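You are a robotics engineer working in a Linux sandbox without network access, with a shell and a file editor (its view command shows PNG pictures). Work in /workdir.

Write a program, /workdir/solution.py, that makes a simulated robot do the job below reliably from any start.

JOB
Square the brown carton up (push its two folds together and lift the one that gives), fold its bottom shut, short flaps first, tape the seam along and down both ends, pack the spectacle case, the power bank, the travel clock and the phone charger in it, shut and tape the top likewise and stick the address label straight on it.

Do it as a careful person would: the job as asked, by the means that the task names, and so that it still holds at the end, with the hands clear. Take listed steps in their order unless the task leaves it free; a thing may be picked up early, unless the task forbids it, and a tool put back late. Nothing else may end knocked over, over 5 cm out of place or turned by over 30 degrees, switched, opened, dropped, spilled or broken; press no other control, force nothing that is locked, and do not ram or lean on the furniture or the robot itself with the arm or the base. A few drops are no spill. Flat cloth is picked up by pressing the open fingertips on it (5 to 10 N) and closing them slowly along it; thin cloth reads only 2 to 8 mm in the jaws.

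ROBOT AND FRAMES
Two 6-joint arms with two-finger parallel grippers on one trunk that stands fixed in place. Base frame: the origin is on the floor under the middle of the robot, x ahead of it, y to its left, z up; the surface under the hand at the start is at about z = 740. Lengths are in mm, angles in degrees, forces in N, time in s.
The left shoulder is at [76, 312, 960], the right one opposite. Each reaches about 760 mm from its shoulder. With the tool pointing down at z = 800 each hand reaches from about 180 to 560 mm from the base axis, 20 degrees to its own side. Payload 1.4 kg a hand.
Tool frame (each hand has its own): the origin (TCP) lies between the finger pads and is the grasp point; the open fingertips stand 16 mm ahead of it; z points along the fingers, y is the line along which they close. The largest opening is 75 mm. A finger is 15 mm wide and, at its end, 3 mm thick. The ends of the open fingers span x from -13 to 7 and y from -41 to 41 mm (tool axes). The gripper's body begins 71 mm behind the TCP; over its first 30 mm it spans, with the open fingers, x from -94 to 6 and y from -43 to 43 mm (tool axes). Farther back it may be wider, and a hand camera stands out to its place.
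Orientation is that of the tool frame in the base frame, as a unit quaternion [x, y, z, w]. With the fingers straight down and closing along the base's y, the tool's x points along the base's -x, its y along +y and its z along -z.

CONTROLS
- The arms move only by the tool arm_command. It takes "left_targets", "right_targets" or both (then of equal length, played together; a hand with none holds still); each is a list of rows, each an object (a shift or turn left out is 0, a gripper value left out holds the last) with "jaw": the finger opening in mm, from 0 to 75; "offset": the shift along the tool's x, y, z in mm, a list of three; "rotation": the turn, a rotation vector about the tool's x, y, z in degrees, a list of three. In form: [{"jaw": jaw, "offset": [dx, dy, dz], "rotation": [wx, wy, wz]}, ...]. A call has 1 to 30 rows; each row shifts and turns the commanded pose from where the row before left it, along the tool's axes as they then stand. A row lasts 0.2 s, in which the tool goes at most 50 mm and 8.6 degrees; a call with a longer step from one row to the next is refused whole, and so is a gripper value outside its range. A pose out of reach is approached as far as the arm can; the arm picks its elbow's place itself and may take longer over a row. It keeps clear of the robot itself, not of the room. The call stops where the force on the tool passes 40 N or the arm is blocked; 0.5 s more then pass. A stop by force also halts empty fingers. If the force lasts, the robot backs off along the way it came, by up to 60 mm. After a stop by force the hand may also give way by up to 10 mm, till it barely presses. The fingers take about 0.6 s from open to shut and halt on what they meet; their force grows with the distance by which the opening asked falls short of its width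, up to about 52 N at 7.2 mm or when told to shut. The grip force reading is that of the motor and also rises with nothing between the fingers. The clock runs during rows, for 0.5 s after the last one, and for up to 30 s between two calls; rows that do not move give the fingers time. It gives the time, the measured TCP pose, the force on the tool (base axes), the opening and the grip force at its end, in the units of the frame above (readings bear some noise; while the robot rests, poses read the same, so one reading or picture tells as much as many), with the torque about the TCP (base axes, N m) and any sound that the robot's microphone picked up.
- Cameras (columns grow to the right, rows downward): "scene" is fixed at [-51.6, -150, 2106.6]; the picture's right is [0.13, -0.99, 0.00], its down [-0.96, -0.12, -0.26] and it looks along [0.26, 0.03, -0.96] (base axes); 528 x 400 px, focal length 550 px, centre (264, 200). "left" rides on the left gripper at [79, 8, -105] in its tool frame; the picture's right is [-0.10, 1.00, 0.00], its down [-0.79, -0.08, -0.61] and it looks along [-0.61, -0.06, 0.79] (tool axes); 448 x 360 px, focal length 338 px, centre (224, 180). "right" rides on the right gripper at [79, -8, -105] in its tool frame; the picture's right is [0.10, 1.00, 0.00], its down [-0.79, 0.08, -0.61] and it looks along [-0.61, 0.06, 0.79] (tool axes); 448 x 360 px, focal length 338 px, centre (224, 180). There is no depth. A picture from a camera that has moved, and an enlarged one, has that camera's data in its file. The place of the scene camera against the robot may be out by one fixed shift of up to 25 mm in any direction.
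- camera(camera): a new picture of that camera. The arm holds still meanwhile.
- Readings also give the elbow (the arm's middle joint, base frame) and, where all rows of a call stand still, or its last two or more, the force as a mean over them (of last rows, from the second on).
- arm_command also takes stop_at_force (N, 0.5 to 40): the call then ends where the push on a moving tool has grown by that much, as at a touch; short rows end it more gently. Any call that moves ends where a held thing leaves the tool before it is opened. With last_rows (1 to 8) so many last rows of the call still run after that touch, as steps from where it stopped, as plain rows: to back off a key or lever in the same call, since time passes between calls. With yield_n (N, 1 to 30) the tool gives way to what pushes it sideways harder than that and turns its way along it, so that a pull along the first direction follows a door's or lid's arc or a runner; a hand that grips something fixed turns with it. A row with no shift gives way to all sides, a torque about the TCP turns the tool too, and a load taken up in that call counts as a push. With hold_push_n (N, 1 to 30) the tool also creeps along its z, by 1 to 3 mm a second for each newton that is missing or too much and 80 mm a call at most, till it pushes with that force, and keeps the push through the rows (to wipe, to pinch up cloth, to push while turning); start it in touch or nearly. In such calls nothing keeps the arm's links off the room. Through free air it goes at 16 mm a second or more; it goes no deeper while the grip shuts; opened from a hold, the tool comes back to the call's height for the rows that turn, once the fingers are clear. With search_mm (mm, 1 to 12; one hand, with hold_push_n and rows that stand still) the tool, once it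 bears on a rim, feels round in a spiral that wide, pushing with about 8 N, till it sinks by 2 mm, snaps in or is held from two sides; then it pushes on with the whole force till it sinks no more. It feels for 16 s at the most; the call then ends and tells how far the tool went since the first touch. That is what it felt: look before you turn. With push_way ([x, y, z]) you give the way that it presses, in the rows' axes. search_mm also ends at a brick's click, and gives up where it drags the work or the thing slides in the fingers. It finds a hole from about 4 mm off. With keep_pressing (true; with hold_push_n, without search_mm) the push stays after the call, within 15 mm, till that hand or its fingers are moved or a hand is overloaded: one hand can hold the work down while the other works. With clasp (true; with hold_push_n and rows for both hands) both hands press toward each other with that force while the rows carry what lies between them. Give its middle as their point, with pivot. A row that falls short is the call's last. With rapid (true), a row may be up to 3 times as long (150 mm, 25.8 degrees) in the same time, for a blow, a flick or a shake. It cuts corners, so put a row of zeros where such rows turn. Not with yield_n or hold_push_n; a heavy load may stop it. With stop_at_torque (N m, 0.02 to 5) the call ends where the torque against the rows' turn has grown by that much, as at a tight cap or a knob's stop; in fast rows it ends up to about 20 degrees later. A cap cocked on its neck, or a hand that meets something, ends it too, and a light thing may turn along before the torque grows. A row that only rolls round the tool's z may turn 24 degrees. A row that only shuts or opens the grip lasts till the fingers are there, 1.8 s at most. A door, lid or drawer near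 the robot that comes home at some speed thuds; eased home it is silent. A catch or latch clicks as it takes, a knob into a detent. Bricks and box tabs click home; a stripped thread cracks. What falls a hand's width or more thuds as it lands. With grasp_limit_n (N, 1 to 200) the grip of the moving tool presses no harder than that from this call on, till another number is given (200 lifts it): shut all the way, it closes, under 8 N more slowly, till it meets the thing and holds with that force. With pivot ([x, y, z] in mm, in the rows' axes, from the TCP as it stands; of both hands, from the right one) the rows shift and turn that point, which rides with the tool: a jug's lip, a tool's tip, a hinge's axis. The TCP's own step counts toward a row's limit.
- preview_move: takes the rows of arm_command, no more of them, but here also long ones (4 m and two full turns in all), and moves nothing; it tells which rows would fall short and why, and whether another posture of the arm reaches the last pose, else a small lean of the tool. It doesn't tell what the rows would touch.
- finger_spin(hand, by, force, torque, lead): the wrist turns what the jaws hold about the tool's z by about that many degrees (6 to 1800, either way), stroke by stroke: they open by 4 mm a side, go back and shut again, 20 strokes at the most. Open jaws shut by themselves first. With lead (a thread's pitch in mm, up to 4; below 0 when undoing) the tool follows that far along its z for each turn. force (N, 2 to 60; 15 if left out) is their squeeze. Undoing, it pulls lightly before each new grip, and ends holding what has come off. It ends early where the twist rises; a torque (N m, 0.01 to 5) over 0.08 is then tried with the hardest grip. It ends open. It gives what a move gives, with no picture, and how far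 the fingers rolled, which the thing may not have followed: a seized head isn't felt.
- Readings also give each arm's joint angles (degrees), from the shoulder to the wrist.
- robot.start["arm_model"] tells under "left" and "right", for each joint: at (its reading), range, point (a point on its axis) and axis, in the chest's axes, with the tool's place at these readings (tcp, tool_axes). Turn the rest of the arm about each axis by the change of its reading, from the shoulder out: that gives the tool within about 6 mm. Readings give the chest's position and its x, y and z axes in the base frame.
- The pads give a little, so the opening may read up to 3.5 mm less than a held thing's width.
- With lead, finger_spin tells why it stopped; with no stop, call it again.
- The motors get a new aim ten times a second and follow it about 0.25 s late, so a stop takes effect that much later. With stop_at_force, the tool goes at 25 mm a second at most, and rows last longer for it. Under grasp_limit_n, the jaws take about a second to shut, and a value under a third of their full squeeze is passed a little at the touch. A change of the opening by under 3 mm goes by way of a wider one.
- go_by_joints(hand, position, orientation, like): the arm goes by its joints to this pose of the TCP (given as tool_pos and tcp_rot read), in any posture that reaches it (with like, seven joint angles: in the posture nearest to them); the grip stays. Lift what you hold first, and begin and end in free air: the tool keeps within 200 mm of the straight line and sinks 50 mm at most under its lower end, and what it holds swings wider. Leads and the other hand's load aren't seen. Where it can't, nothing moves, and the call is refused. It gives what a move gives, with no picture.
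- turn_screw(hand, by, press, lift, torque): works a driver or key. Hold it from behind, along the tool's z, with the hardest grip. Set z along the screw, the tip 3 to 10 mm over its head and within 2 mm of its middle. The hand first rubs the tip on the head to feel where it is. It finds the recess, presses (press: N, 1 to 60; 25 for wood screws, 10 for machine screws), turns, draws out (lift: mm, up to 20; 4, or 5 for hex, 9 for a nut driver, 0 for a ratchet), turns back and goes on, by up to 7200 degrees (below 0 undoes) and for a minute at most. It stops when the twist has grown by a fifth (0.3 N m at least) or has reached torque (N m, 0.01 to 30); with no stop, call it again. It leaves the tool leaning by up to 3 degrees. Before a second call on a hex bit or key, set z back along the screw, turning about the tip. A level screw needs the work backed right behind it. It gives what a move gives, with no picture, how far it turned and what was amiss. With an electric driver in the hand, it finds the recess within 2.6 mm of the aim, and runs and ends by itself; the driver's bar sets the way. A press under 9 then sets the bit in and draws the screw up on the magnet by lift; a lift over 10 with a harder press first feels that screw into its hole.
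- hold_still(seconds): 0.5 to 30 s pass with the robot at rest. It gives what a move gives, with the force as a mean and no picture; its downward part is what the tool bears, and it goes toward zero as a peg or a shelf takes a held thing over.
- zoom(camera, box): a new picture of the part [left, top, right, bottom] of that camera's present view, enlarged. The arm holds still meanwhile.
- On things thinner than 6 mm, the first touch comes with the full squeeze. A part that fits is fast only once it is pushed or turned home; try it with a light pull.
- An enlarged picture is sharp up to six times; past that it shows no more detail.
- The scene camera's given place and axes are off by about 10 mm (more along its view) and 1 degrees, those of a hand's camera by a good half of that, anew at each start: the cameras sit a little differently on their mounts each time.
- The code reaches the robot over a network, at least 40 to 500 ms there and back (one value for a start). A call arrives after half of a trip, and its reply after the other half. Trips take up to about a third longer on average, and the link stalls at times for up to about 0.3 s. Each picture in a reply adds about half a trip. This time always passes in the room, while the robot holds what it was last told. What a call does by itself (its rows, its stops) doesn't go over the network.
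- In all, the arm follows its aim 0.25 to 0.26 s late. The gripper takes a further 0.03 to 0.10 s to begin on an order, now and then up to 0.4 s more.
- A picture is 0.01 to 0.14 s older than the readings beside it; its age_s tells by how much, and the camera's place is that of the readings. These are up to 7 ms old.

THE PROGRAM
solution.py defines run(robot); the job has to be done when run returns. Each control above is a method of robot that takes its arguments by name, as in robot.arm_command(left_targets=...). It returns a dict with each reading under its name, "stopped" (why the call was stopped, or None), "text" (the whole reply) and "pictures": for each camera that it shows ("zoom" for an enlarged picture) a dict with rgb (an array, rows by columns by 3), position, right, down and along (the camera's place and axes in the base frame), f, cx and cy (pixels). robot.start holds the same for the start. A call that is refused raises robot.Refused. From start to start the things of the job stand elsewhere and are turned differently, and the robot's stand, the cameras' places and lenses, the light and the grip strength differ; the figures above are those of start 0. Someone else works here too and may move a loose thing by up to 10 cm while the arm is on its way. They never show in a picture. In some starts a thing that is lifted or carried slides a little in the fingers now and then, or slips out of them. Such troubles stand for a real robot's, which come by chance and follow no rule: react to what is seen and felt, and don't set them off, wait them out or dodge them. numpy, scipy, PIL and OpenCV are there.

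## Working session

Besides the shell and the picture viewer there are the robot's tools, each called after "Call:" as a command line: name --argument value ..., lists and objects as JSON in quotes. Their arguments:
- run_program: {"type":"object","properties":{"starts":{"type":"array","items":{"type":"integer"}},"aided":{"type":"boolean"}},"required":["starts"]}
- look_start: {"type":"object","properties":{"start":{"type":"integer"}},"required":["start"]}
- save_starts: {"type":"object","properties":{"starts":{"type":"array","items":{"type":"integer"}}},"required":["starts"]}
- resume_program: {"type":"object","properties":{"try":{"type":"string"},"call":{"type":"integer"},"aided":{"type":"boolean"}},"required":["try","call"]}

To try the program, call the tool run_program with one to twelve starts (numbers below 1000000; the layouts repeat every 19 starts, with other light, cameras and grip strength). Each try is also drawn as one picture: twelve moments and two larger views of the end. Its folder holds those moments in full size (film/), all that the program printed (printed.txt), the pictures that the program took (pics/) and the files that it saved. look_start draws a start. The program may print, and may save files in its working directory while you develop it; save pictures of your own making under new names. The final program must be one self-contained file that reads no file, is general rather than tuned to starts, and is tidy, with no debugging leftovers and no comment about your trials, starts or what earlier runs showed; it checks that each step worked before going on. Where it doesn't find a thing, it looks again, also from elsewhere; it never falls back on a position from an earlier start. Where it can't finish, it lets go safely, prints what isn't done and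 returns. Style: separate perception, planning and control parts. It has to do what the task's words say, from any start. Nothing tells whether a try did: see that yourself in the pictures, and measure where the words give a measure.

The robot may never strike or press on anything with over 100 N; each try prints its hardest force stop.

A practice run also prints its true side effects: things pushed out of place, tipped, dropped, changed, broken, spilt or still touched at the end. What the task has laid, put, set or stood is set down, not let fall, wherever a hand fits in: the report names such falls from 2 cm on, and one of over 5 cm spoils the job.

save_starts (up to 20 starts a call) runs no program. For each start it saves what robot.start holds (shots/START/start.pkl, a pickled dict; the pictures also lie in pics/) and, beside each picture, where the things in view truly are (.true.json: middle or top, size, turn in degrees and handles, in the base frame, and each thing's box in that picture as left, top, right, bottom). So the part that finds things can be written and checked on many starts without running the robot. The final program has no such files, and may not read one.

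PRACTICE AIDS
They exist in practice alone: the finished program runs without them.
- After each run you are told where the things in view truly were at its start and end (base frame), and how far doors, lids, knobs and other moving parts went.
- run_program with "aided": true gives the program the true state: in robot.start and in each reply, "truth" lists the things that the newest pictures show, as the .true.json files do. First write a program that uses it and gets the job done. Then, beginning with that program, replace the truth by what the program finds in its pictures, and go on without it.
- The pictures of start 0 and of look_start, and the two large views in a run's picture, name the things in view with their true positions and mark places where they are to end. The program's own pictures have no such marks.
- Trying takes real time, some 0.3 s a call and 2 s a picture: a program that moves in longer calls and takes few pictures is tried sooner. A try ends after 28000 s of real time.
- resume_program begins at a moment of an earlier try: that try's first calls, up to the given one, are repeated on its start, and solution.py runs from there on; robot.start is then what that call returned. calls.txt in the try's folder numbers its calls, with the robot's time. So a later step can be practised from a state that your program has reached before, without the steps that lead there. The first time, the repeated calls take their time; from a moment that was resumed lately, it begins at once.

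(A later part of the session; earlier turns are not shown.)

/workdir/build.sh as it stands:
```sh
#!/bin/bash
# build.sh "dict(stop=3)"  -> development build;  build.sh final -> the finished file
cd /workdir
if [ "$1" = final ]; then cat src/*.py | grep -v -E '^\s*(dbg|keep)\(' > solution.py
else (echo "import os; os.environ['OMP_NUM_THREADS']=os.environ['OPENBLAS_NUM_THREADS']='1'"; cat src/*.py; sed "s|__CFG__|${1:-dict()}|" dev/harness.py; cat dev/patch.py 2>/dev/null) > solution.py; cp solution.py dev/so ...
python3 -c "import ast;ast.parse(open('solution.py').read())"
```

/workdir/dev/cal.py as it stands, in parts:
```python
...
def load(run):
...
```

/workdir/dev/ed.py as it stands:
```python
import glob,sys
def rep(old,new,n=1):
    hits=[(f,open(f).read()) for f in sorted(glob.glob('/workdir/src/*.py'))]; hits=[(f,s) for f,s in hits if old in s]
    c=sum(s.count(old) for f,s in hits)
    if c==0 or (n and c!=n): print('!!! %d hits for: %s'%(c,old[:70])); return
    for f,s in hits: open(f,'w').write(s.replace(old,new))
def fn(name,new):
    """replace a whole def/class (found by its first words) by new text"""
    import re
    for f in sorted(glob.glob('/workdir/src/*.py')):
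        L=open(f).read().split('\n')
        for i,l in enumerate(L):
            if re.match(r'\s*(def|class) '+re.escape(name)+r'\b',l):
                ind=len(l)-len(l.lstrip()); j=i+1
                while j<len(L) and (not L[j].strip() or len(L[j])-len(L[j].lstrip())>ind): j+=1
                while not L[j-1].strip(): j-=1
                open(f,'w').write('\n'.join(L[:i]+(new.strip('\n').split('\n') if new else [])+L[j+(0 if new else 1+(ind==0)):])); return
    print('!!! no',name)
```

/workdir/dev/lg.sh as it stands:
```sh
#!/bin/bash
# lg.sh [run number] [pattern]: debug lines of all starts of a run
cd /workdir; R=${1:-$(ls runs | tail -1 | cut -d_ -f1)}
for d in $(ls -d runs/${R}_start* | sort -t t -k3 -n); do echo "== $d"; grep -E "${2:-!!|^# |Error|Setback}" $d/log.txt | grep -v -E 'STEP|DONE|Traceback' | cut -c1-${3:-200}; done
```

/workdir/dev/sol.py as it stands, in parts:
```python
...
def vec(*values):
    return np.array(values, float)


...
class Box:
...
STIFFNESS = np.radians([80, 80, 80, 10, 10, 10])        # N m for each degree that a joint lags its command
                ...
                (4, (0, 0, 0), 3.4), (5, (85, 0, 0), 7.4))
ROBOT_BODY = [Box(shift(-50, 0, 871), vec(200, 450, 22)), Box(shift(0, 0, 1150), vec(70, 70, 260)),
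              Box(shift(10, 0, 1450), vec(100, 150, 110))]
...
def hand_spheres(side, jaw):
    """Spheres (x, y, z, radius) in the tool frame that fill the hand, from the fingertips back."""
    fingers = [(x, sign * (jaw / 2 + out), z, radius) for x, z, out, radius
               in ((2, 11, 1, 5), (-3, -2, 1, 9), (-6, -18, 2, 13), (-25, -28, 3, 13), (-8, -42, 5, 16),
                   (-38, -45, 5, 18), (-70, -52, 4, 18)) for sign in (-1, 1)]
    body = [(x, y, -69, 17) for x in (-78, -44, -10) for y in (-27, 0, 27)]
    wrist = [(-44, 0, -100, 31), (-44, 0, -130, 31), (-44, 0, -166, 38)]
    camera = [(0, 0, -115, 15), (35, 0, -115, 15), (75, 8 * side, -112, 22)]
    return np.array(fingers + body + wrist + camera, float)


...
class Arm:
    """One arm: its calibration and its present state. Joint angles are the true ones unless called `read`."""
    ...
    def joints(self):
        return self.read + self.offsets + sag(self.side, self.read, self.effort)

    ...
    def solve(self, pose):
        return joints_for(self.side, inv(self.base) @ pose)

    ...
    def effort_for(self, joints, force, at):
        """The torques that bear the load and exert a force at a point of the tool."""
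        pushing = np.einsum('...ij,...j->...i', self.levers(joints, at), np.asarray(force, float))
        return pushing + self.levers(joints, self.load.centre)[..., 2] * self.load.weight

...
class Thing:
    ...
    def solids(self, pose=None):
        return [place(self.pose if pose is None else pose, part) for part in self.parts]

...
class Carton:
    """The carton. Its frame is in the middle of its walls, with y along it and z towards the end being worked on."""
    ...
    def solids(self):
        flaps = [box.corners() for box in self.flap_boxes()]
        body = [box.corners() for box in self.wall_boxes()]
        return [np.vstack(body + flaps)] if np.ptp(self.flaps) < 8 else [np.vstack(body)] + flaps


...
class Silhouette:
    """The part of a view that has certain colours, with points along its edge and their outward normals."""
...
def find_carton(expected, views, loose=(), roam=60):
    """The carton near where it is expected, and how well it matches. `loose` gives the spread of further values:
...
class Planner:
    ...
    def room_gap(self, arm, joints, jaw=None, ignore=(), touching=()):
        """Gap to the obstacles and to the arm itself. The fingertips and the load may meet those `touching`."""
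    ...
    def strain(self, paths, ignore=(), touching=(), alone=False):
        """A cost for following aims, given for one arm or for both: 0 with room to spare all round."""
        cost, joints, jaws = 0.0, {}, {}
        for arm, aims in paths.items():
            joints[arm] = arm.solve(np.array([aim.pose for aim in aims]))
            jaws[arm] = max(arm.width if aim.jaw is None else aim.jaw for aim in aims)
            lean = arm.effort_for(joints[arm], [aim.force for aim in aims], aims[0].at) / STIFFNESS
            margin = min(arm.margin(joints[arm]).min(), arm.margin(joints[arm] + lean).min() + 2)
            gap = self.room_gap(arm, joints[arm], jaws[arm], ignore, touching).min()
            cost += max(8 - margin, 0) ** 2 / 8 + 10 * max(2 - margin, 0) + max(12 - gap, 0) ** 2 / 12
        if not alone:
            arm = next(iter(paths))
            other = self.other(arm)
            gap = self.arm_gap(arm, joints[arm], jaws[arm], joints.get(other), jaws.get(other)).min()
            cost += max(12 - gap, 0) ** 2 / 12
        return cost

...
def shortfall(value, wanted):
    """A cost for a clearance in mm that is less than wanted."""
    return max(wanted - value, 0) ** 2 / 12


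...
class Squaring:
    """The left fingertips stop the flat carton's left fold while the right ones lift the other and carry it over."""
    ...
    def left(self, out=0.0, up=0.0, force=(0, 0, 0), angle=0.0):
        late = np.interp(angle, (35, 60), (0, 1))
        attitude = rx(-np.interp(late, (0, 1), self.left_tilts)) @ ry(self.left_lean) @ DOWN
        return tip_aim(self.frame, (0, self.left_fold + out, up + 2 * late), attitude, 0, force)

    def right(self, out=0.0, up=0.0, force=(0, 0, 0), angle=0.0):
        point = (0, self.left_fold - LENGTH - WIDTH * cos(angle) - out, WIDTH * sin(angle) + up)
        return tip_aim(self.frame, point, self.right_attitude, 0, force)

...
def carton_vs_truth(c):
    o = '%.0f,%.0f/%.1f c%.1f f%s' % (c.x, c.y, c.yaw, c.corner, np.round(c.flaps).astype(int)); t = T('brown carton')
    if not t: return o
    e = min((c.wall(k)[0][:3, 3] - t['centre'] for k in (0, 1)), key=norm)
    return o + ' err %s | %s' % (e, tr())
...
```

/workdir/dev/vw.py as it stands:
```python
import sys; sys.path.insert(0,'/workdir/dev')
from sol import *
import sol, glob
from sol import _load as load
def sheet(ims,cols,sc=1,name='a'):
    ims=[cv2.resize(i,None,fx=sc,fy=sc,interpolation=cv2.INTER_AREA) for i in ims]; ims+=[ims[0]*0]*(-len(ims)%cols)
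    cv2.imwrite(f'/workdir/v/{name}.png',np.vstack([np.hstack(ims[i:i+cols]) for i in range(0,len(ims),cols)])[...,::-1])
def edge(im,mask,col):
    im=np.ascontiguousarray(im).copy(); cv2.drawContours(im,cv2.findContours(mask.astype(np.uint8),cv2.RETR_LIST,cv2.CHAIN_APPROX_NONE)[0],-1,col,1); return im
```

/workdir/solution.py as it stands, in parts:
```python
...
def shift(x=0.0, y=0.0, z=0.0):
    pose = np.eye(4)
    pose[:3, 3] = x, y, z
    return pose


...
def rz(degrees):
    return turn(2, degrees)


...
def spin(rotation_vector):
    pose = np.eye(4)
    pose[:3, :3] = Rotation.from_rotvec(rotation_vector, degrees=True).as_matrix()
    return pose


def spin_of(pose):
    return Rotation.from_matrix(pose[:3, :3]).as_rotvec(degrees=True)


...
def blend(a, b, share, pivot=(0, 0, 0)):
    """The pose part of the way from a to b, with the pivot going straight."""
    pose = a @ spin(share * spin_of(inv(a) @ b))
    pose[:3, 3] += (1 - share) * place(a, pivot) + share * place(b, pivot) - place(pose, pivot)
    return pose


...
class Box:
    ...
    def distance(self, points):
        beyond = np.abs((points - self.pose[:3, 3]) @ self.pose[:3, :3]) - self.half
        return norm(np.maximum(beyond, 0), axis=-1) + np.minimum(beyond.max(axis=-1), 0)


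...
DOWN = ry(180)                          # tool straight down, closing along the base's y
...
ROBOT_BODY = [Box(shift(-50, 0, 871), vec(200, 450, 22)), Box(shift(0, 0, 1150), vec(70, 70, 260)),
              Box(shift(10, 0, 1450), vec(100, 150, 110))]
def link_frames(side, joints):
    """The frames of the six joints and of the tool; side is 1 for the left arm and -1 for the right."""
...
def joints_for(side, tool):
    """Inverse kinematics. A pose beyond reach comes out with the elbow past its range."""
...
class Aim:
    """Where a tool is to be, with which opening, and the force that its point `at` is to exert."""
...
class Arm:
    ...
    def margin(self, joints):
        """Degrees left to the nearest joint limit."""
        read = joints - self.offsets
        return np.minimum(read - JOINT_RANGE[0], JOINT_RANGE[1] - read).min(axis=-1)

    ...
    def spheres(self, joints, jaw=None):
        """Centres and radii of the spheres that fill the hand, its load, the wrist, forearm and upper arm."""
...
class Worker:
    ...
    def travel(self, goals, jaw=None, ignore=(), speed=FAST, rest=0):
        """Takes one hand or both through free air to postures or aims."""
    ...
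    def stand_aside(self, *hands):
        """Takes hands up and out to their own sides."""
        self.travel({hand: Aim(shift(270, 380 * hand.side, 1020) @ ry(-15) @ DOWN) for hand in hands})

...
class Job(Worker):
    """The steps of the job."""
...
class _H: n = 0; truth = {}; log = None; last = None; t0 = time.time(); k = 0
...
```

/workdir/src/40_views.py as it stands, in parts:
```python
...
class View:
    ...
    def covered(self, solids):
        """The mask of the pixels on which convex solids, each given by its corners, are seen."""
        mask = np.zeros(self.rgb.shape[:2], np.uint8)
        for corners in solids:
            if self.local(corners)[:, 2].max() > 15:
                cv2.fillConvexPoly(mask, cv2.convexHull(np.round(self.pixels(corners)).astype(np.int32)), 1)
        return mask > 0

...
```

Call:
run_program --starts '[9,0]' --aided true

```text
start 9: the program ran to its end; ended at 165 s after 102 calls; force stops 0; side effects: lost carton is still touched; lost carton right is still touched; lost carton back is still touched; power bank was let fall 3 cm into its place; picture: runs/052_start9/film.png
truly, at the start (base frame, mm): spectacle case middle [219.0, 194.0, 757.0], turned 149.0 degrees; brown carton inside top [295.0, -145.0, 818.0], turned -90.0 degrees; power bank middle [363.0, 45.0, 751.0], turned 102.0 degrees; travel clock middle [380.0, 220.0, 753.0], turned 115.0 degrees; phone charger middle [497.0, 243.0, 754.0], turned 21.0 degrees; address label middle [510.0, 120.0, 815.0], turned -90.0 degrees; brown carton left bottom flap middle [255.0, -110.0, 748.0], turned to 0.0 degrees (shut 90.0, open 0.0); brown carton left wall middle [340.0, -110.0, 748.0], turned to 2.0 degrees (shut 90.0, open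 0.0); brown carton front bottom flap middle [251.0, -145.0, 742.0], turned to 0.0 degrees (shut 90.0, open 0.0); brown carton left top flap middle [425.0, -110.0, 748.0], turned to 0.0 degrees (shut 90.0, open 0.0); brown carton back wall middle [340.0, -295.0, 751.0], turned to 178.0 degrees (shut 90.0, open 0.0); brown carton back bottom flap middle [251.0, -295.0, 751.0], turned to 0.0 degrees (shut 90.0, open 0.0); brown carton front top flap middle [429.0, -145.0, 742.0], turned to 0.0 degrees (shut 90.0, open 0.0); brown carton back top flap middle [429.0, -295.0, 751.0], turned to 0.0 degrees (shut 90.0, open 0.0); carton leaflet middle [569.0, -210.0, 883.0], turned -90.0 degrees; label feeder middle [536.0, 120.0, 777.0], turned -90.0 degrees
truly, at the end (base frame, mm): spectacle case middle [219.0, 194.0, 757.0], turned 149.0 degrees; brown carton inside top [298.0, -138.0, 818.0], turned -91.0 degrees; power bank middle [420.0, 123.0, 751.0], turned 83.0 degrees; travel clock middle [380.0, 220.0, 753.0], turned 115.0 degrees; phone charger middle [497.0, 243.0, 754.0], turned 21.0 degrees; address label middle [510.0, 120.0, 815.0], turned -90.0 degrees; brown carton left wall middle [344.0, -104.0, 748.0], turned to 2.0 degrees (shut 90.0, open 0.0); brown carton right wall middle [340.0, -324.0, 744.0], turned to 2.0 degrees (shut 90.0, open 0.0); brown carton right bottom flap middle [255.0, -323.0, 744.0], turned to -0.0 degrees (shut 90.0, open 0.0); brown carton left bottom flap middle [259.0, -103.0, 748.0], turned to 0.0 degrees (shut 90.0, open 0.0); brown carton back wall middle [340.0, -289.0, 751.0], turned to 178.0 degrees (shut 90.0, open 0.0); brown carton left top flap middle [428.0, -106.0, 748.0], turned to 0.0 degrees (shut 90.0, open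 0.0); brown carton back bottom flap middle [252.0, -288.0, 751.0], turned to 0.0 degrees (shut 90.0, open 0.0); brown carton front bottom flap middle [254.0, -138.0, 742.0], turned to 0.0 degrees (shut 90.0, open 0.0); red tape gun middle [378.0, -543.0, 769.0], turned 5.0 degrees; brown carton front top flap middle [432.0, -141.0, 742.0], turned to 0.0 degrees (shut 90.0, open 0.0)
truly, parts that move: brown carton left bottom flap turns from 90 (shut) to 0 (open) degrees: 0 at the start, 0 to 0 on the way, 0 at the end; brown carton left wall turns from 90 (shut) to 0 (open) degrees: 2 at the start, 2 to 2 on the way, 2 at the end; brown carton front bottom flap turns from 90 (shut) to 0 (open) degrees: 0 at the start, 0 to 0 on the way, 0 at the end; brown carton left top flap turns from 90 (shut) to 0 (open) degrees: 0 at the start, 0 to 0 on the way, 0 at the end; brown carton back wall turns from 90 (shut) to 0 (open) degrees: 178 at the start, 178 to 178 on the way, 178 at the end; brown carton back bottom flap turns from 90 (shut) to 0 (open) degrees: 0 at the start, 0 to 0 on the way, 0 at the end; brown carton front top flap turns from 90 (shut) to 0 (open) degrees: 0 at the start, 0 to 0 on the way, 0 at the end; brown carton back top flap turns from 90 (shut) to 0 (open) degrees: 0 at the start, 0 to 0 on the way, 0 at the end
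1@43 2@74 3@88 FAIL 3 square up 102 Setback('an arm fell short of its way')
real 112 cpu 6

start 0: the program ran to its end; ended at 144 s after 82 calls; force stops 0; side effects: none; picture: runs/052_start0/film.png
truly, at the start (base frame, mm): spectacle case middle [346.0, 208.0, 757.0], turned -148.0 degrees; brown carton inside top [226.0, -117.0, 818.0], turned -85.0 degrees; power bank middle [306.0, 68.0, 751.0], turned -61.0 degrees; travel clock middle [428.0, 79.0, 753.0], turned 6.0 degrees; phone charger middle [523.0, 230.0, 754.0], turned -112.0 degrees; address label middle [530.0, 94.0, 815.0], turned -96.0 degrees; brown carton left wall middle [267.0, -78.0, 748.0], turned to 2.0 degrees (shut 90.0, open 0.0); brown carton back wall middle [283.0, -262.0, 751.0], turned to 178.0 degrees (shut 90.0, open 0.0); brown carton front top flap middle [359.0, -105.0, 742.0], turned to 0.0 degrees (shut 90.0, open 0.0); brown carton left top flap middle [352.0, -70.0, 748.0], turned to 0.0 degrees (shut 90.0, open 0.0); brown carton back top flap middle [372.0, -254.0, 751.0], turned to 0.0 degrees (shut 90.0, open 0.0); brown carton left bottom flap middle [183.0, -85.0, 748.0], turned to 0.0 degrees (shut 90.0, open 0.0); brown carton front bottom flap middle [182.0, -120.0, 742.0], turned to 0.0 degrees (shut 90.0, open 0.0); brown carton back bottom flap middle [195.0, -270.0, 751.0], turned to 0.0 degrees (shut 90.0, open 0.0); carton leaflet middle [569.0, -210.0, 883.0], turned -90.0 degrees; label feeder middle [556.0, 91.0, 777.0], turned -96.0 degrees
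truly, at the end (base frame, mm): brown carton middle [270.0, -113.0, 742.0], turned -85.0 degrees; spectacle case middle [346.0, 208.0, 757.0], turned -148.0 degrees; brown carton inside top [226.0, -117.0, 818.0], turned -85.0 degrees; power bank middle [426.0, 313.0, 751.0], turned -91.0 degrees; travel clock middle [428.0, 79.0, 753.0], turned 6.0 degrees; phone charger middle [523.0, 230.0, 754.0], turned -112.0 degrees; address label middle [530.0, 94.0, 815.0], turned -96.0 degrees; brown carton left wall middle [267.0, -78.0, 748.0], turned to 2.0 degrees (shut 90.0, open 0.0); brown carton right wall middle [286.0, -297.0, 744.0], turned to 2.0 degrees (shut 90.0, open 0.0); brown carton left top flap middle [352.0, -70.0, 748.0], turned to 0.0 degrees (shut 90.0, open 0.0); brown carton left bottom flap middle [183.0, -85.0, 748.0], turned to 0.0 degrees (shut 90.0, open 0.0); brown carton back wall middle [283.0, -262.0, 751.0], turned to 178.0 degrees (shut 90.0, open 0.0); brown carton back top flap middle [372.0, -254.0, 751.0], turned to 0.0 degrees (shut 90.0, open 0.0); brown carton front top flap middle [359.0, -105.0, 742.0], turned to 0.0 degrees (shut 90.0, open 0.0); red tape gun middle [407.0, -537.0, 769.0], turned 13.0 degrees; brown carton front bottom flap middle [182.0, -120.0, 742.0], turned to 0.0 degrees (shut 90.0, open 0.0)
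truly, parts that move: brown carton left wall turns from 90 (shut) to 0 (open) degrees: 2 at the start, 2 to 2 on the way, 2 at the end; brown carton back wall turns from 90 (shut) to 0 (open) degrees: 178 at the start, 178 to 178 on the way, 178 at the end; brown carton front top flap turns from 90 (shut) to 0 (open) degrees: 0 at the start, 0 to 0 on the way, 0 at the end; brown carton left top flap turns from 90 (shut) to 0 (open) degrees: 0 at the start, 0 to 0 on the way, 0 at the end; brown carton back top flap turns from 90 (shut) to 0 (open) degrees: 0 at the start, 0 to 0 on the way, 0 at the end; brown carton left bottom flap turns from 90 (shut) to 0 (open) degrees: 0 at the start, 0 to 0 on the way, 0 at the end; brown carton front bottom flap turns from 90 (shut) to 0 (open) degrees: 0 at the start, 0 to 0 on the way, 0 at the end; brown carton back bottom flap turns from 90 (shut) to 0 (open) degrees: 0 at the start, 0 to 0 on the way, 0 at the end
1@43 2@59 3@76 FAIL 3 square up 82 Setback('an arm fell short of its way')
real 94 cpu 6
```

```bash
cd /workdir && dev/lg.sh
```

```text
== runs/052_start0
# 42 values [ 0.3  1.5 -1.   3.3  1.4  2.3  1.7  0.4  3.   0.2  0.6 -0.1 -5.2  1.5  3.1 -0.4  1.2  0.1 -2.3  1.2 -1.5  3.8 -6.7 -8.3 -0.1  0.2  0.3  5.2 -1.5 -3.1]
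# 42 cal 4142 0.53 [ 546.5 -206.6  881.2] [167.9 231.6   2. ] [-9.2 -0.   3.8] {name=carton leaflet centre=[569.0, -210.0, 883.0] size=[420.0, 145.0, 287.0] yaw=-90.0 tilt=0 foot_top_z=[740.0, 1027.0]
# 58 table [[ 170. -730.]] [[560. 370.]]
# 58 spot label feeder 0.5 564,115/-3 err 8.2,23.5/2.7
# 58 spot tape gun 0.8 408,-537/10 err 0.8,0.3/-3.4
# 58 spot spectacle case 0.9 343,207/122 err -3.3,-1.2/0.1
# 58 spot power bank 0.8 301,63/27 err -4.9,-5.4/-2.2
# 58 spot travel clock 0.7 426,74/7 err -2.3,-4.5/1.4
# 58 spot phone charger 0.9 509,231/156 err -13.9,0.8/-2.1
# 58 station (np.float64(387.74989313861875), -140.0)
# 60   shift plan left power bank {x=248.0 y=156.7 yaw=35.2 tilt=0.1 roll=0.9} 0.8
# 60   shift plan left power bank {x=420.0 y=310.0 yaw=0.0 tilt=0.0 roll=0.0} 0.0
# 60   shift plan left power bank {x=241.4 y=154.7 yaw=-18.3 tilt=6.3 roll=-0.1} 0.3
# 60   shift plan left power bank {x=420.0 y=310.0 yaw=0.0 tilt=0.0 roll=0.0} 0.0
# 62 spot power bank 0.8 296,63/31 err -9.7,-5.1/1.5
# 67 grasp [ 0.5  1.7 -0.2]
# 79 carton 0.8 276,-193/8.8 c2.0 f[0 0 0 0] err [-5.7 -6.3 -0.3] | bw:178 carton 270,-113,742 y-85 t0
# 79 squaring {x=11.6 left_tilt=32.7 left_late_tilt=52.4 left_lean=3.5 right_tilt=32.9 right_lean=-13.4} 9.1
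82 arm l[259,16,787] w0 r[318,-403,785] w0 bw:178 carton 270,-113,742 y-85 t0 !! left hand out of reach, approached as far as the arm can: row 1 (row 1: the arm would meet the robot's body; short by 4
    raise Setback(reply['stopped'] or 'an arm fell short of its way')
<run_path>.Setback: an arm fell short of its way
== runs/052_start9
# 42 values [-0.2  1.4 -0.1 -2.8  0.2  0.2 -5.2  3.2  6.5  0.   0.1 -0.2  1.8  0.4 -0.3 -0.   1.4 -0.2  0.6 -1.8 -1.2  8.6  0.5 -6.3  0.4  0.1 -0.1 -1.8 -0.4  0.3]
# 42 cal 3267 0.43 [ 551.5 -196.   880.8] [165.9 237.8   2. ] [-9.3 -0.   3.6] {name=carton leaflet centre=[569.0, -210.0, 883.0] size=[420.0, 145.0, 287.0] yaw=-90.0 tilt=0 foot_top_z=[740.0, 1027.0]
# 58 table [[ 170. -790.]] [[570. 380.]]
# 58 spot label feeder 0.4 467,394/18 err -68.9,274.1/17.8
# 58 spot tape gun 0.8 380,-543/6 err 2.1,-0.3/0.8
# 58 spot spectacle case 0.9 219,191/59 err -0.2,-3.2/-0.5
# 58 spot power bank 0.8 363,42/14 err 0.4,-2.7/1.7
# 58 spot travel clock 0.8 383,221/27 err 2.5,0.5/2.1
# 58 spot phone charger 0.8 503,235/110 err 5.9,-7.6/-1.4
# 73 spot label feeder 0.7 446,434/-1 err -89.7,313.6/-0.6
# 73 station (np.float64(397.26162514759994), -140.0)
# 75   shift plan left power bank {x=390.0 y=130.0 yaw=0.0 tilt=0.0 roll=0.0} 0.1
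# 75   shift plan left power bank {x=450.0 y=130.0 yaw=0.0 tilt=0.0 roll=0.0} 0.0
# 77 spot power bank 1.0 365,48/11 err 1.9,2.9/-0.7
# 79 grasp [ 0.7  1.  -0.4]
# 91 carton 1.0 342,-221/-1.5 c2.0 f[0 0 0 0] err [ 3.6 -1.1 -0.3] | bw:178 carton 340,-145,742 y-90 t0?
# 91 squaring {x=-6.3 left_tilt=34.5 left_late_tilt=51.4 left_lean=-10.3 right_tilt=30.5 right_lean=-20.6} 6.4
# 94 levels [  -3.7  209.5    0.9   -3.4 -203.6    3. ]
# 101 contact [  -1.9  194.1    1.5   -0.7 -179.9   10.9]
102 arm l[341,-22,754] w0 r[322,-410,761] w0 bw:178 carton 340,-145,742 y-90 t0? !! right hand out of reach, approached as far as the arm can: row 5 (row 5: the arm would meet the robot's body; short 
    raise Setback(reply['stopped'] or 'an arm fell short of its way')
<run_path>.Setback: an arm fell short of its way
```

```bash
cd /workdir && grep '!!' runs/052_start*/log.txt | cut -c1-700; tail -22 runs/052_start9/log.txt | head -8 | cut -c1-150; python3 - <<'EOF'
import json
print(json.dumps(json.load(open('/workdir/runs/052_start9/calls.txt'))) if 0 else open('/workdir/runs/052_start9/calls.txt').read()[-400:])
EOF
ls runs/052_start9 runs/052_start9/film
```

```text
runs/052_start0/log.txt:82 arm l[259,16,787] w0 r[318,-403,785] w0 bw:178 carton 270,-113,742 y-85 t0 !! left hand out of reach, approached as far as the arm can: row 1 (row 1: the arm would meet the robot's body; short by 4.0 mm and 0.0 degrees)
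runs/052_start9/log.txt:102 arm l[341,-22,754] w0 r[322,-410,761] w0 bw:178 carton 340,-145,742 y-90 t0? !! right hand out of reach, approached as far as the arm can: row 5 (row 5: the arm would meet the robot's body; short by 13.0 mm and 3.0 degrees)
96 arm r[322,-436,759] w0 bw:178 carton 340,-145,742 y-90 t0? 
97 arm l[336,-11,752] w0 r[321,-427,758] w0 bw:178 carton 340,-145,742 y-90 t0? 
98 arm r[323,-426,760] w0 bw:178 carton 340,-145,742 y-90 t0? 
99 arm r[324,-427,760] w0 bw:178 carton 340,-145,742 y-90 t0? 
100 arm r[324,-426,760] w0 bw:178 carton 340,-145,742 y-90 t0? 
101 arm l[338,-19,752] w0 r[322,-413,760] w0 bw:178 carton 340,-145,742 y-90 t0? 
# 101 contact [  -1.9  194.1    1.5   -0.7 -179.9   10.9]
102 arm l[341,-22,754] w0 r[322,-410,761] w0 bw:178 carton 340,-145,742 y-90 t0? !! right hand out of reach, approached as far as the arm can: row 5 (
.1 s arm_command
86 143.2 s arm_command
87 144.7 s arm_command
88 145.8 s hold_still
89 148.6 s arm_command
90 148.8 s camera
91 149.1 s camera
92 152.5 s arm_command
93 153.6 s arm_command
94 155.3 s arm_command
95 156.9 s arm_command
96 157.8 s arm_command
97 159.1 s arm_command
98 160.0 s arm_command
99 160.9 s arm_command
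100 161.8 s arm_command
101 163.1 s arm_command
102 164.8 s arm_command

runs/052_start9:
calls.txt
film
film.png
k_0042_cal.pkl
k_0058_miss.pkl
k_0058_survey.pkl
k_0091_carton.pkl
log.txt
pics
printed.txt
solution.py
state_1.pkl
state_2.pkl
state_3.pkl

runs/052_start9/film:
00_0s.png
01_14s.png
02_25s.png
03_46s.png
04_60s.png
05_73s.png
06_89s.png
07_101s.png
08_114s.png
09_138s.png
10_154s.png
11_165s.png
```

View /workdir/runs/052_start9/film.png

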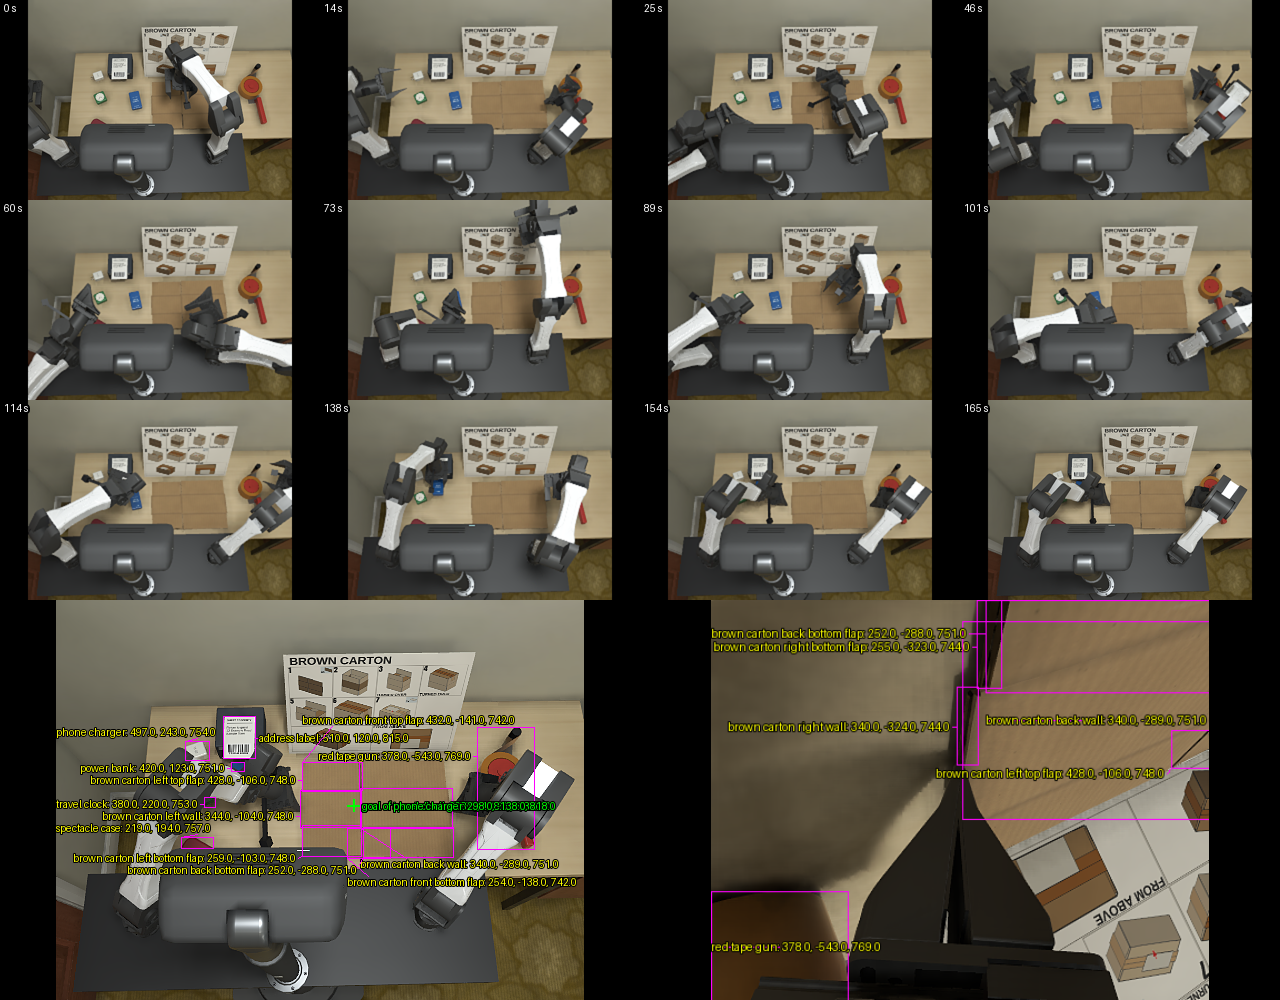

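```bash
cd /workdir && cat > dev/patch.py <<'EOF'
def run(robot):
    _H.log = open('log.txt', 'w')
    job = Job(robot); rng = np.random.default_rng(1); out = []
    import re
    job.planner.obstacles = {'robot': ROBOT_BODY}
    for hand in job.hands:
        job.travel({hand: Aim(shift(400, 150 * hand.side, 950) @ DOWN)}, 0)
        start = link_frames(hand.side, hand.command)[-1]
        n = 0
        while n < 110:
            goal = shift(rng.uniform(150, 330), hand.side * rng.uniform(-80, 560), rng.uniform(750, 1000)) @ spin(rng.normal(size=3) * (25, 25, 0)) @ rz(rng.uniform(-150, 150)) @ DOWN
            way = np.array([blend(start, goal, s) for s in np.linspace(0, 1, 31)])
            q = joints_for(hand.side, way)
            if hand.margin(q).min() < 3: continue
            c, r = hand.spheres(q, 0)
            g = np.min([b.distance(c) - r for b in ROBOT_BODY], axis=0)[:, :-1]
            if g.min() > 5: continue
            n += 1
            rows = [{'offset': s[:3, 3].tolist(), 'rotation': spin_of(s).tolist()} for s in inv(way[:-1]) @ way[1:]]
            t = robot.preview_move(**{hand.name + '_targets': rows})['text']
            out.append((hand.side, way, t))
        job.stand_aside(hand)
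    pickle.dump(out, open('prev.pkl', 'wb'))
EOF
./build.sh; rm dev/patch.py; cp solution.py /tmp/s.py; ./build.sh; cp /tmp/s.py solution.py
```

```text
(no output)
```

Call:
run_program --starts '[9]' --aided true

```text
start 9: the program ran to its end; ended at 56 s after 226 calls; force stops 0; side effects: none; picture: runs/053_start9/film.png
truly, at the start (base frame, mm): spectacle case middle [219.0, 194.0, 757.0], turned 149.0 degrees; brown carton inside top [295.0, -145.0, 818.0], turned -90.0 degrees; power bank middle [363.0, 45.0, 751.0], turned 102.0 degrees; travel clock middle [380.0, 220.0, 753.0], turned 115.0 degrees; phone charger middle [497.0, 243.0, 754.0], turned 21.0 degrees; address label middle [510.0, 120.0, 815.0], turned -90.0 degrees; brown carton left bottom flap middle [255.0, -110.0, 748.0], turned to 0.0 degrees (shut 90.0, open 0.0); brown carton left wall middle [340.0, -110.0, 748.0], turned to 2.0 degrees (shut 90.0, open 0.0); brown carton front bottom flap middle [251.0, -145.0, 742.0], turned to 0.0 degrees (shut 90.0, open 0.0); brown carton left top flap middle [425.0, -110.0, 748.0], turned to 0.0 degrees (shut 90.0, open 0.0); brown carton back wall middle [340.0, -295.0, 751.0], turned to 178.0 degrees (shut 90.0, open 0.0); brown carton back bottom flap middle [251.0, -295.0, 751.0], turned to 0.0 degrees (shut 90.0, open 0.0); brown carton front top flap middle [429.0, -145.0, 742.0], turned to 0.0 degrees (shut 90.0, open 0.0); brown carton back top flap middle [429.0, -295.0, 751.0], turned to 0.0 degrees (shut 90.0, open 0.0); carton leaflet middle [569.0, -210.0, 883.0], turned -90.0 degrees; label feeder middle [536.0, 120.0, 777.0], turned -90.0 degrees
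truly, at the end (base frame, mm): spectacle case middle [219.0, 194.0, 757.0], turned 149.0 degrees; brown carton inside top [295.0, -145.0, 818.0], turned -90.0 degrees; power bank middle [363.0, 45.0, 751.0], turned 102.0 degrees; travel clock middle [380.0, 220.0, 753.0], turned 115.0 degrees; phone charger middle [497.0, 243.0, 754.0], turned 21.0 degrees; address label middle [510.0, 120.0, 815.0], turned -90.0 degrees; brown carton back bottom flap middle [251.0, -295.0, 751.0], turned to 0.0 degrees (shut 90.0, open 0.0); brown carton back wall middle [340.0, -295.0, 751.0], turned to 178.0 degrees (shut 90.0, open 0.0); brown carton back top flap middle [429.0, -295.0, 751.0], turned to 0.0 degrees (shut 90.0, open 0.0); red tape gun middle [378.0, -543.0, 769.0], turned 5.0 degrees; brown carton front bottom flap middle [251.0, -145.0, 742.0], turned to 0.0 degrees (shut 90.0, open 0.0); carton leaflet middle [569.0, -210.0, 883.0], turned -90.0 degrees; brown carton left bottom flap middle [255.0, -110.0, 748.0], turned to 0.0 degrees (shut 90.0, open 0.0); brown carton left wall middle [340.0, -110.0, 748.0], turned to 2.0 degrees (shut 90.0, open 0.0); brown carton front top flap middle [429.0, -145.0, 742.0], turned to 0.0 degrees (shut 90.0, open 0.0); brown carton left top flap middle [425.0, -110.0, 748.0], turned to 0.0 degrees (shut 90.0, open 0.0)
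truly, parts that move: brown carton left bottom flap turns from 90 (shut) to 0 (open) degrees: 0 at the start, 0 to 0 on the way, 0 at the end; brown carton left wall turns from 90 (shut) to 0 (open) degrees: 2 at the start, 2 to 2 on the way, 2 at the end; brown carton front bottom flap turns from 90 (shut) to 0 (open) degrees: 0 at the start, 0 to 0 on the way, 0 at the end; brown carton left top flap turns from 90 (shut) to 0 (open) degrees: 0 at the start, 0 to 0 on the way, 0 at the end; brown carton back wall turns from 90 (shut) to 0 (open) degrees: 178 at the start, 178 to 178 on the way, 178 at the end; brown carton back bottom flap turns from 90 (shut) to 0 (open) degrees: 0 at the start, 0 to 0 on the way, 0 at the end; brown carton front top flap turns from 90 (shut) to 0 (open) degrees: 0 at the start, 0 to 0 on the way, 0 at the end; brown carton back top flap turns from 90 (shut) to 0 (open) degrees: 0 at the start, 0 to 0 on the way, 0 at the end
```

```bash
cd /workdir && python3 - <<'EOF'
import pickle
o=pickle.load(open('runs/053_start9/prev.pkl','rb'))
for s,w,t in o[:3]: print(t[:500]); print()
EOF
```

```text
every row is in reach

left hand would fall short: row 28, 29, 30 (row 28: the arm would meet the robot's body; short by 5.0 mm and 1.0 degrees; no clear posture reaches the last pose from here)

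left hand would fall short: row 26, 27, 28, 29, 30 (row 26: the arm would meet the other arm; short by 9.0 mm and 1.0 degrees; no clear posture reaches the last pose from here; it does with the tool turned by [-14.0, 3.0, 3.0] degrees about the base axes)
```

```bash
cd /workdir && cat > /tmp/a.py <<'EOF'
import sys; sys.path.insert(0,'dev')
from vw import *
import re
o=pickle.load(open('runs/053_start9/prev.pkl','rb'))
rows=[]
for side,way,t in o:
    a=Arm('x',side); q=joints_for(side,way); c,r=a.spheres(q,0)
    G=np.array([b.distance(c)-r for b in ROBOT_BODY])[:,:,:-1]
    m=re.search(r"\(row (\d+): the arm would meet the robot's body; short by ([\d.]+)",t)
    if m:
        k=int(m[1]); g=G[:,k]; b,s=np.unravel_index(g.argmin(),g.shape)
        rows.append((b,s,'hit',round(G[:,k-1].min()),round(g.min()),c[k,s].round()))
    elif 'every row' in t:
        b,k,s=np.unravel_index(G.argmin(),G.shape); rows.append((b,s,'ok',round(G.min()),'',c[k,s].round()))
from collections import defaultdict
D=defaultdict(list)
for b,s,w,g0,g1,c in rows: D[(int(b),int(s))].append(f'{g0}>{g1}@{int(c[0])},{int(c[1])},{int(c[2])}' if w=='hit' else f'ok{g0}')
for k in sorted(D): print(k,len(D[k]),' '.join(D[k][:14]))
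EOF
python3 /tmp/a.py
```

```text
(0, 0) 2 ok2 15>7@162,70,850
(0, 1) 3 ok5 9>1@156,-430,865 ok1
(0, 2) 1 ok0
(0, 4) 1 2>-6@157,-248,893
(0, 7) 1 ok0
(0, 8) 3 -7>-16@150,7,885 ok-5 ok5
(0, 9) 2 3>-3@152,-127,905 -8>-16@149,-136,893
(0, 10) 2 5>-5@161,125,900 6>-4@163,34,900
(0, 11) 1 7>-2@161,-148,905
(0, 12) 5 12>7@150,257,918 -17>-26@142,-42,879 ok-2 -9>-13@140,-416,898 -10>-14@144,34,897
(0, 13) 2 -9>-21@147,403,885 -34>-39@120,-74,872
(0, 14) 11 -12>-24@143,188,885 -2>-10@157,286,890 12>-2@165,88,855 10>-2@165,252,872 9>-3@164,48,857 1>-11@156,62,866 10>-2@165,-364,873 13>3@170,-421,876 6>-4@163,-355,891 ok-7 -4>-13@154,-310,871
(0, 16) 13 ok4 ok-16 -2>-13@154,410,868 6>-8@159,354,859 ok-4 -14>-18@136,-59,892 -13>-17@138,-36,893 11>-2@165,64,856 0>-14@153,-218,878 ok4 9>1@168,55,874 21>8@175,113,849 7>-7@160,-51,869
(0, 17) 3 -4>-11@148,-66,899 ok1 -8>-19@148,-448,880
(0, 19) 2 ok3 -15>-23@144,-128,887
(0, 20) 7 2>-6@161,205,882 -3>-11@150,36,899 ok-17 ok4 -1>-11@156,-258,882 27>17@184,-322,869 55>51@196,-311,942
(0, 22) 13 ok-16 5>-4@163,312,890 47>36@190,386,928 0>-9@158,-8,892 -4>-13@154,215,889 ok4 14>7@174,-145,861 8>0@167,-90,858 3>-7@160,-51,879 ok5 6>-2@165,-147,853 13>4@171,-179,862 -9>-20@147,-146,887
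(0, 23) 1 10>-2@178,46,902
(0, 24) 3 3>-8@166,188,910 15>4@167,134,924 -3>-16@164,-11,898
(0, 25) 6 14>3@190,101,896 -12>-22@166,85,882 -32>-42@146,-5,888 6>-3@157,96,927 -4>-18@170,-208,887 ok4
(0, 27) 1 12>4@159,-31,910
(0, 28) 101 ok5 ok-3 ok3 -31>-40@128,322,875 -39>-41@53,77,868 -5>-12@87,243,903 -1>-5@167,72,881 -20>-26@146,274,865 -20>-26@134,-59,889 ok-9 -7>-13@159,274,861 -33>-40@61,48,875 36>30@143,264,945 -29>-35@134,-53,880
(0, 30) 1 -3>-22@167,129,876
(0, 43) 1 67>66@60,-300,999
(1, 16) 1 ok-9
(1, 25) 1 ok-10
(1, 28) 9 ok-9 ok-12 ok-51 ok-16 ok-17 -26>-35@57,-23,919 ok2 ok-7 ok-6
(1, 30) 4 ok-18 ok-19 ok-17 -40>-31@24,-78,1007
(1, 33) 1 ok-16
(1, 37) 5 ok-6 -76>-89@24,7,1018 ok-48 ok-29 ok-56
(1, 38) 1 45>42@-71,152,1110
```

```bash
cd /workdir && cat > /tmp/a.py <<'EOF'
import sys; sys.path.insert(0,'dev')
from vw import *
import re
def rep(a,q,jaw=0):
    c,r=a.spheres(q,jaw); G=np.array([b.distance(c)-r for b in ROBOT_BODY])[:,:-1]
    idx=np.argsort(G.ravel())[:4]
    print('  q',q.round(),[(int(i//G.shape[1]),int(i%G.shape[1]),round(G.ravel()[i]),c[i%G.shape[1]].round().tolist()) for i in idx])
    d=cdist(c[:29],c[29:])-r[:29,None]-r[29:]; d[23:26,:9]=99; i,j=np.unravel_index(d.argmin(),d.shape); print('  self',i,j+29,d.min().round(), 'cam', d[28].argmin()+29, d[28].min().round())
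w=Squaring(Carton(342,-221,-1.5),x=-6.3,left_tilt=34.5,left_late_tilt=51.4,left_lean=-10.3,right_tilt=30.5,right_lean=-20.6); w.left_fold=194
a=Arm('r',-1)
for f in (0,9,12,15,18):
    aim=w.right(4,10,(0,f,0)); q=a.solve(aim.pose); print(f); rep(a,q+a.effort_for(q,aim.force,aim.at)/STIFFNESS)
w=Squaring(Carton(276,-193,8.8),x=11.6,left_tilt=32.7,left_late_tilt=52.4,left_lean=3.5,right_tilt=32.9,right_lean=-13.4)
a=Arm('l',1)
for up in (45,10): rep(a,a.solve(w.left(20,up).pose))
o=pickle.load(open('runs/053_start9/prev.pkl','rb'))
for side,way,t in o:
    a=Arm('x',side); q=joints_for(side,way); c,r=a.spheres(q,0)
    G=np.array([b.distance(c)-r for b in ROBOT_BODY])[:,:,:-1]
    m=re.search(r"\(row (\d+): the arm would meet the robot's body; short by ([\d.]+)",t)
    if m and G[:,int(m[1])].min()>9: print(side); rep(a,q[int(m[1])])
EOF
python3 /tmp/a.py; grep -n -B3 '!!' runs/052_start0/log.txt | cut -c1-120
```

```text
0
  q [-38.  32. 124.  24.  54. -31.] [(0, 28, 48, [216.0, -452.0, 827.0]), (0, 43, 64, [94.0, -327.0, 997.0]), (0, 27, 88, [253.0, -455.0, 846.0]), (0, 42, 102, [112.0, -341.0, 1035.0])]
  self 14 30 43.0 cam 30 121.0
9
  q [-36.  33. 125.  32.  47. -29.] [(0, 28, 31, [202.0, -418.0, 838.0]), (0, 43, 64, [95.0, -326.0, 997.0]), (0, 27, 74, [239.0, -424.0, 853.0]), (0, 42, 101, [114.0, -340.0, 1034.0])]
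  self 14 30 43.0 cam 30 122.0
12
  q [-36.  33. 126.  34.  45. -28.] [(0, 28, 25, [197.0, -407.0, 843.0]), (0, 43, 64, [96.0, -326.0, 997.0]), (0, 27, 70, [235.0, -415.0, 856.0]), (0, 42, 101, [115.0, -340.0, 1034.0])]
  self 14 30 43.0 cam 37 122.0
15
  q [-35.  33. 127.  36.  43. -28.] [(0, 28, 20, [192.0, -397.0, 849.0]), (0, 43, 64, [96.0, -326.0, 997.0]), (0, 27, 66, [231.0, -405.0, 860.0]), (0, 26, 99, [264.0, -415.0, 863.0])]
  self 14 30 44.0 cam 44 120.0
18
  q [-35.  34. 127.  39.  40. -27.] [(0, 28, 16, [188.0, -387.0, 856.0]), (0, 27, 62, [227.0, -397.0, 865.0]), (0, 43, 64, [96.0, -325.0, 997.0]), (0, 26, 95, [260.0, -407.0, 866.0])]
  self 14 30 44.0 cam 44 109.0
  q [ 38.  22. 134.   1.  65.  51.] [(0, 28, 8, [180.0, 79.0, 892.0]), (0, 27, 56, [220.0, 78.0, 897.0]), (0, 43, 68, [89.0, 278.0, 1001.0]), (1, 28, 88, [180.0, 79.0, 892.0])]
  self 14 30 44.0 cam 37 92.0
  q [ 38.  30. 135.  -7.  65.  51.] [(0, 28, 8, [180.0, 79.0, 857.0]), (0, 27, 55, [220.0, 78.0, 862.0]), (0, 43, 65, [93.0, 274.0, 998.0]), (0, 26, 90, [255.0, 83.0, 860.0])]
  self 14 30 44.0 cam 37 92.0
1
  q [ 17. -31. 151.  29.  90.   8.] [(0, 28, 30, [143.0, 264.0, 945.0]), (0, 43, 65, [57.0, 301.0, 998.0]), (0, 27, 65, [174.0, 252.0, 969.0]), (0, 20, 84, [230.0, 214.0, 954.0])]
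  self 28 44 10.0 cam 44 10.0
1
  q [-45. -14. 146.  44.  60.  13.] [(0, 22, 36, [190.0, 386.0, 928.0]), (0, 19, 51, [209.0, 414.0, 926.0]), (0, 9, 54, [216.0, 366.0, 915.0]), (0, 21, 60, [210.0, 373.0, 941.0])]
  self 28 44 6.0 cam 44 6.0
1
  q [-48. -55. 153.  67.  67.  85.] [(1, 38, 42, [-71.0, 152.0, 1110.0]), (0, 13, 43, [144.0, 363.0, 954.0]), (0, 12, 45, [149.0, 369.0, 956.0]), (0, 11, 49, [164.0, 338.0, 958.0])]
  self 16 44 2.0 cam 37 87.0
-1
  q [ 60.  49.  84.  64. 130.  56.] [(0, 28, 16, [188.0, -7.0, 862.0]), (0, 43, 56, [87.0, -254.0, 989.0]), (0, 27, 57, [222.0, 12.0, 874.0]), (1, 38, 69, [171.0, -111.0, 1133.0])]
  self 16 30 44.0 cam 30 112.0
-1
  q [ -5. -43. 155.  39.  97.  30.] [(0, 28, 31, [124.0, -259.0, 946.0]), (0, 20, 50, [191.0, -328.0, 946.0]), (0, 8, 56, [215.0, -314.0, 925.0]), (0, 43, 59, [50.0, -299.0, 992.0])]
  self 28 44 1.0 cam 44 1.0
-1
  q [-24.   1. 153.  33.  64.  21.] [(0, 20, 17, [184.0, -322.0, 869.0]), (0, 28, 23, [136.0, -273.0, 938.0]), (0, 27, 29, [169.0, -296.0, 933.0]), (0, 8, 34, [200.0, -295.0, 854.0])]
  self 28 44 9.0 cam 44 9.0
-1
  q [-10. -36. 153.  41.  77.  26.] [(0, 20, 51, [196.0, -311.0, 942.0]), (0, 28, 51, [121.0, -255.0, 966.0]), (0, 8, 57, [216.0, -288.0, 925.0]), (0, 43, 63, [54.0, -299.0, 996.0])]
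  self 28 44 2.0 cam 44 2.0
-1
  q [  3. -10. 143.  42. 112.  16.] [(0, 28, 40, [150.0, -291.0, 955.0]), (0, 27, 65, [190.0, -291.0, 962.0]), (0, 43, 70, [72.0, -299.0, 1003.0]), (0, 8, 73, [238.0, -331.0, 905.0])]
  self 28 44 9.0 cam 44 9.0
-1
  q [ 14. -27. 143.  44.  95.  -5.] [(0, 43, 66, [60.0, -300.0, 999.0]), (0, 28, 67, [141.0, -304.0, 982.0]), (0, 9, 81, [235.0, -266.0, 941.0]), (0, 5, 82, [242.0, -270.0, 918.0])]
  self 28 44 4.0 cam 44 4.0
69-# 79 squaring {x=11.6 left_tilt=32.7 left_late_tilt=52.4 left_lean=3.5 right_tilt=32.9 right_lean=-13.4} 9.1
70-80 arm l[187,-28,1021] w0 r[197,-324,976] w0 bw:178 carton 270,-113,742 y-85 t0 
71-81 arm l[259,16,803] w0 r[319,-402,803] w0 bw:178 carton 270,-113,742 y-85 t0 
72:82 arm l[259,16,787] w0 r[318,-403,785] w0 bw:178 carton 270,-113,742 y-85 t0 !! left hand out of reach, approached a
```

```bash
cd /workdir && cat > /tmp/e.py <<'EOF'
import sys; sys.path.insert(0,'dev')
from ed import *
rep("(75, 8 * side, -112, 22)]","(79, 8 * side, -112, 26)]")
rep("ROBOT_BODY = [Box(shift(-50, 0, 871), vec(200, 450, 22))","ROBOT_BODY = [Box(shift(-40, 0, 871), vec(200, 455, 24))")
rep("""            cost += max(8 - margin, 0) ** 2 / 8 + 10 * max(2 - margin, 0) + max(12 - gap, 0) ** 2 / 12
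""","""            own_gap = self.room_gap(arm, joints[arm] + lean, jaws[arm], set(self.obstacles) - {'robot'}).min()
            cost += max(8 - margin, 0) ** 2 / 8 + 10 * max(2 - margin, 0) + shortfall(gap, 12) + 3 * max(6 - own_gap, 0)
""")
EOF
python3 /tmp/e.py; ./build.sh "dict(stop=5)"; cat > dev/vc.py <<'EOF'
# vc.py k_file... : carton fits
import sys; sys.path.insert(0,'/workdir/dev')
from vw import *
ims=[]
for f in sys.argv[1:]:
    (exp,views,loose,found),truth=load(f); sol._H.truth=truth
    for v in views: v._kinds=None
    found,q=find_carton(exp,views,loose); print(f[-36:],round(q,2),carton_vs_truth(found))
    for v in views:
        s=Silhouette(v,('card','tape')); im=edge(v.rgb,v.covered(found.solids()),(0,255,255))
        for p in s.points: im[int(round(p[1])),int(round(p[0]))]=(255,0,0)
        ims.append(im)
sheet(ims,min(len(ims),4),1 if len(ims)<=2 else 0.8)
EOF
python3 dev/vc.py runs/052_start*/k_*carton.pkl
```

```text
runs/052_start0/k_0079_carton.pkl 0.84 276,-193/8.8 c2.0 f[0 0 0 0] err [-5.7 -6.3 -0.3] | bw:178 carton 270,-113,742 y-85 t0
runs/052_start9/k_0091_carton.pkl 0.96 342,-221/-1.5 c2.0 f[0 0 0 0] err [ 3.6 -1.1 -0.3] | bw:178 carton 340,-145,742 y-90 t0
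```

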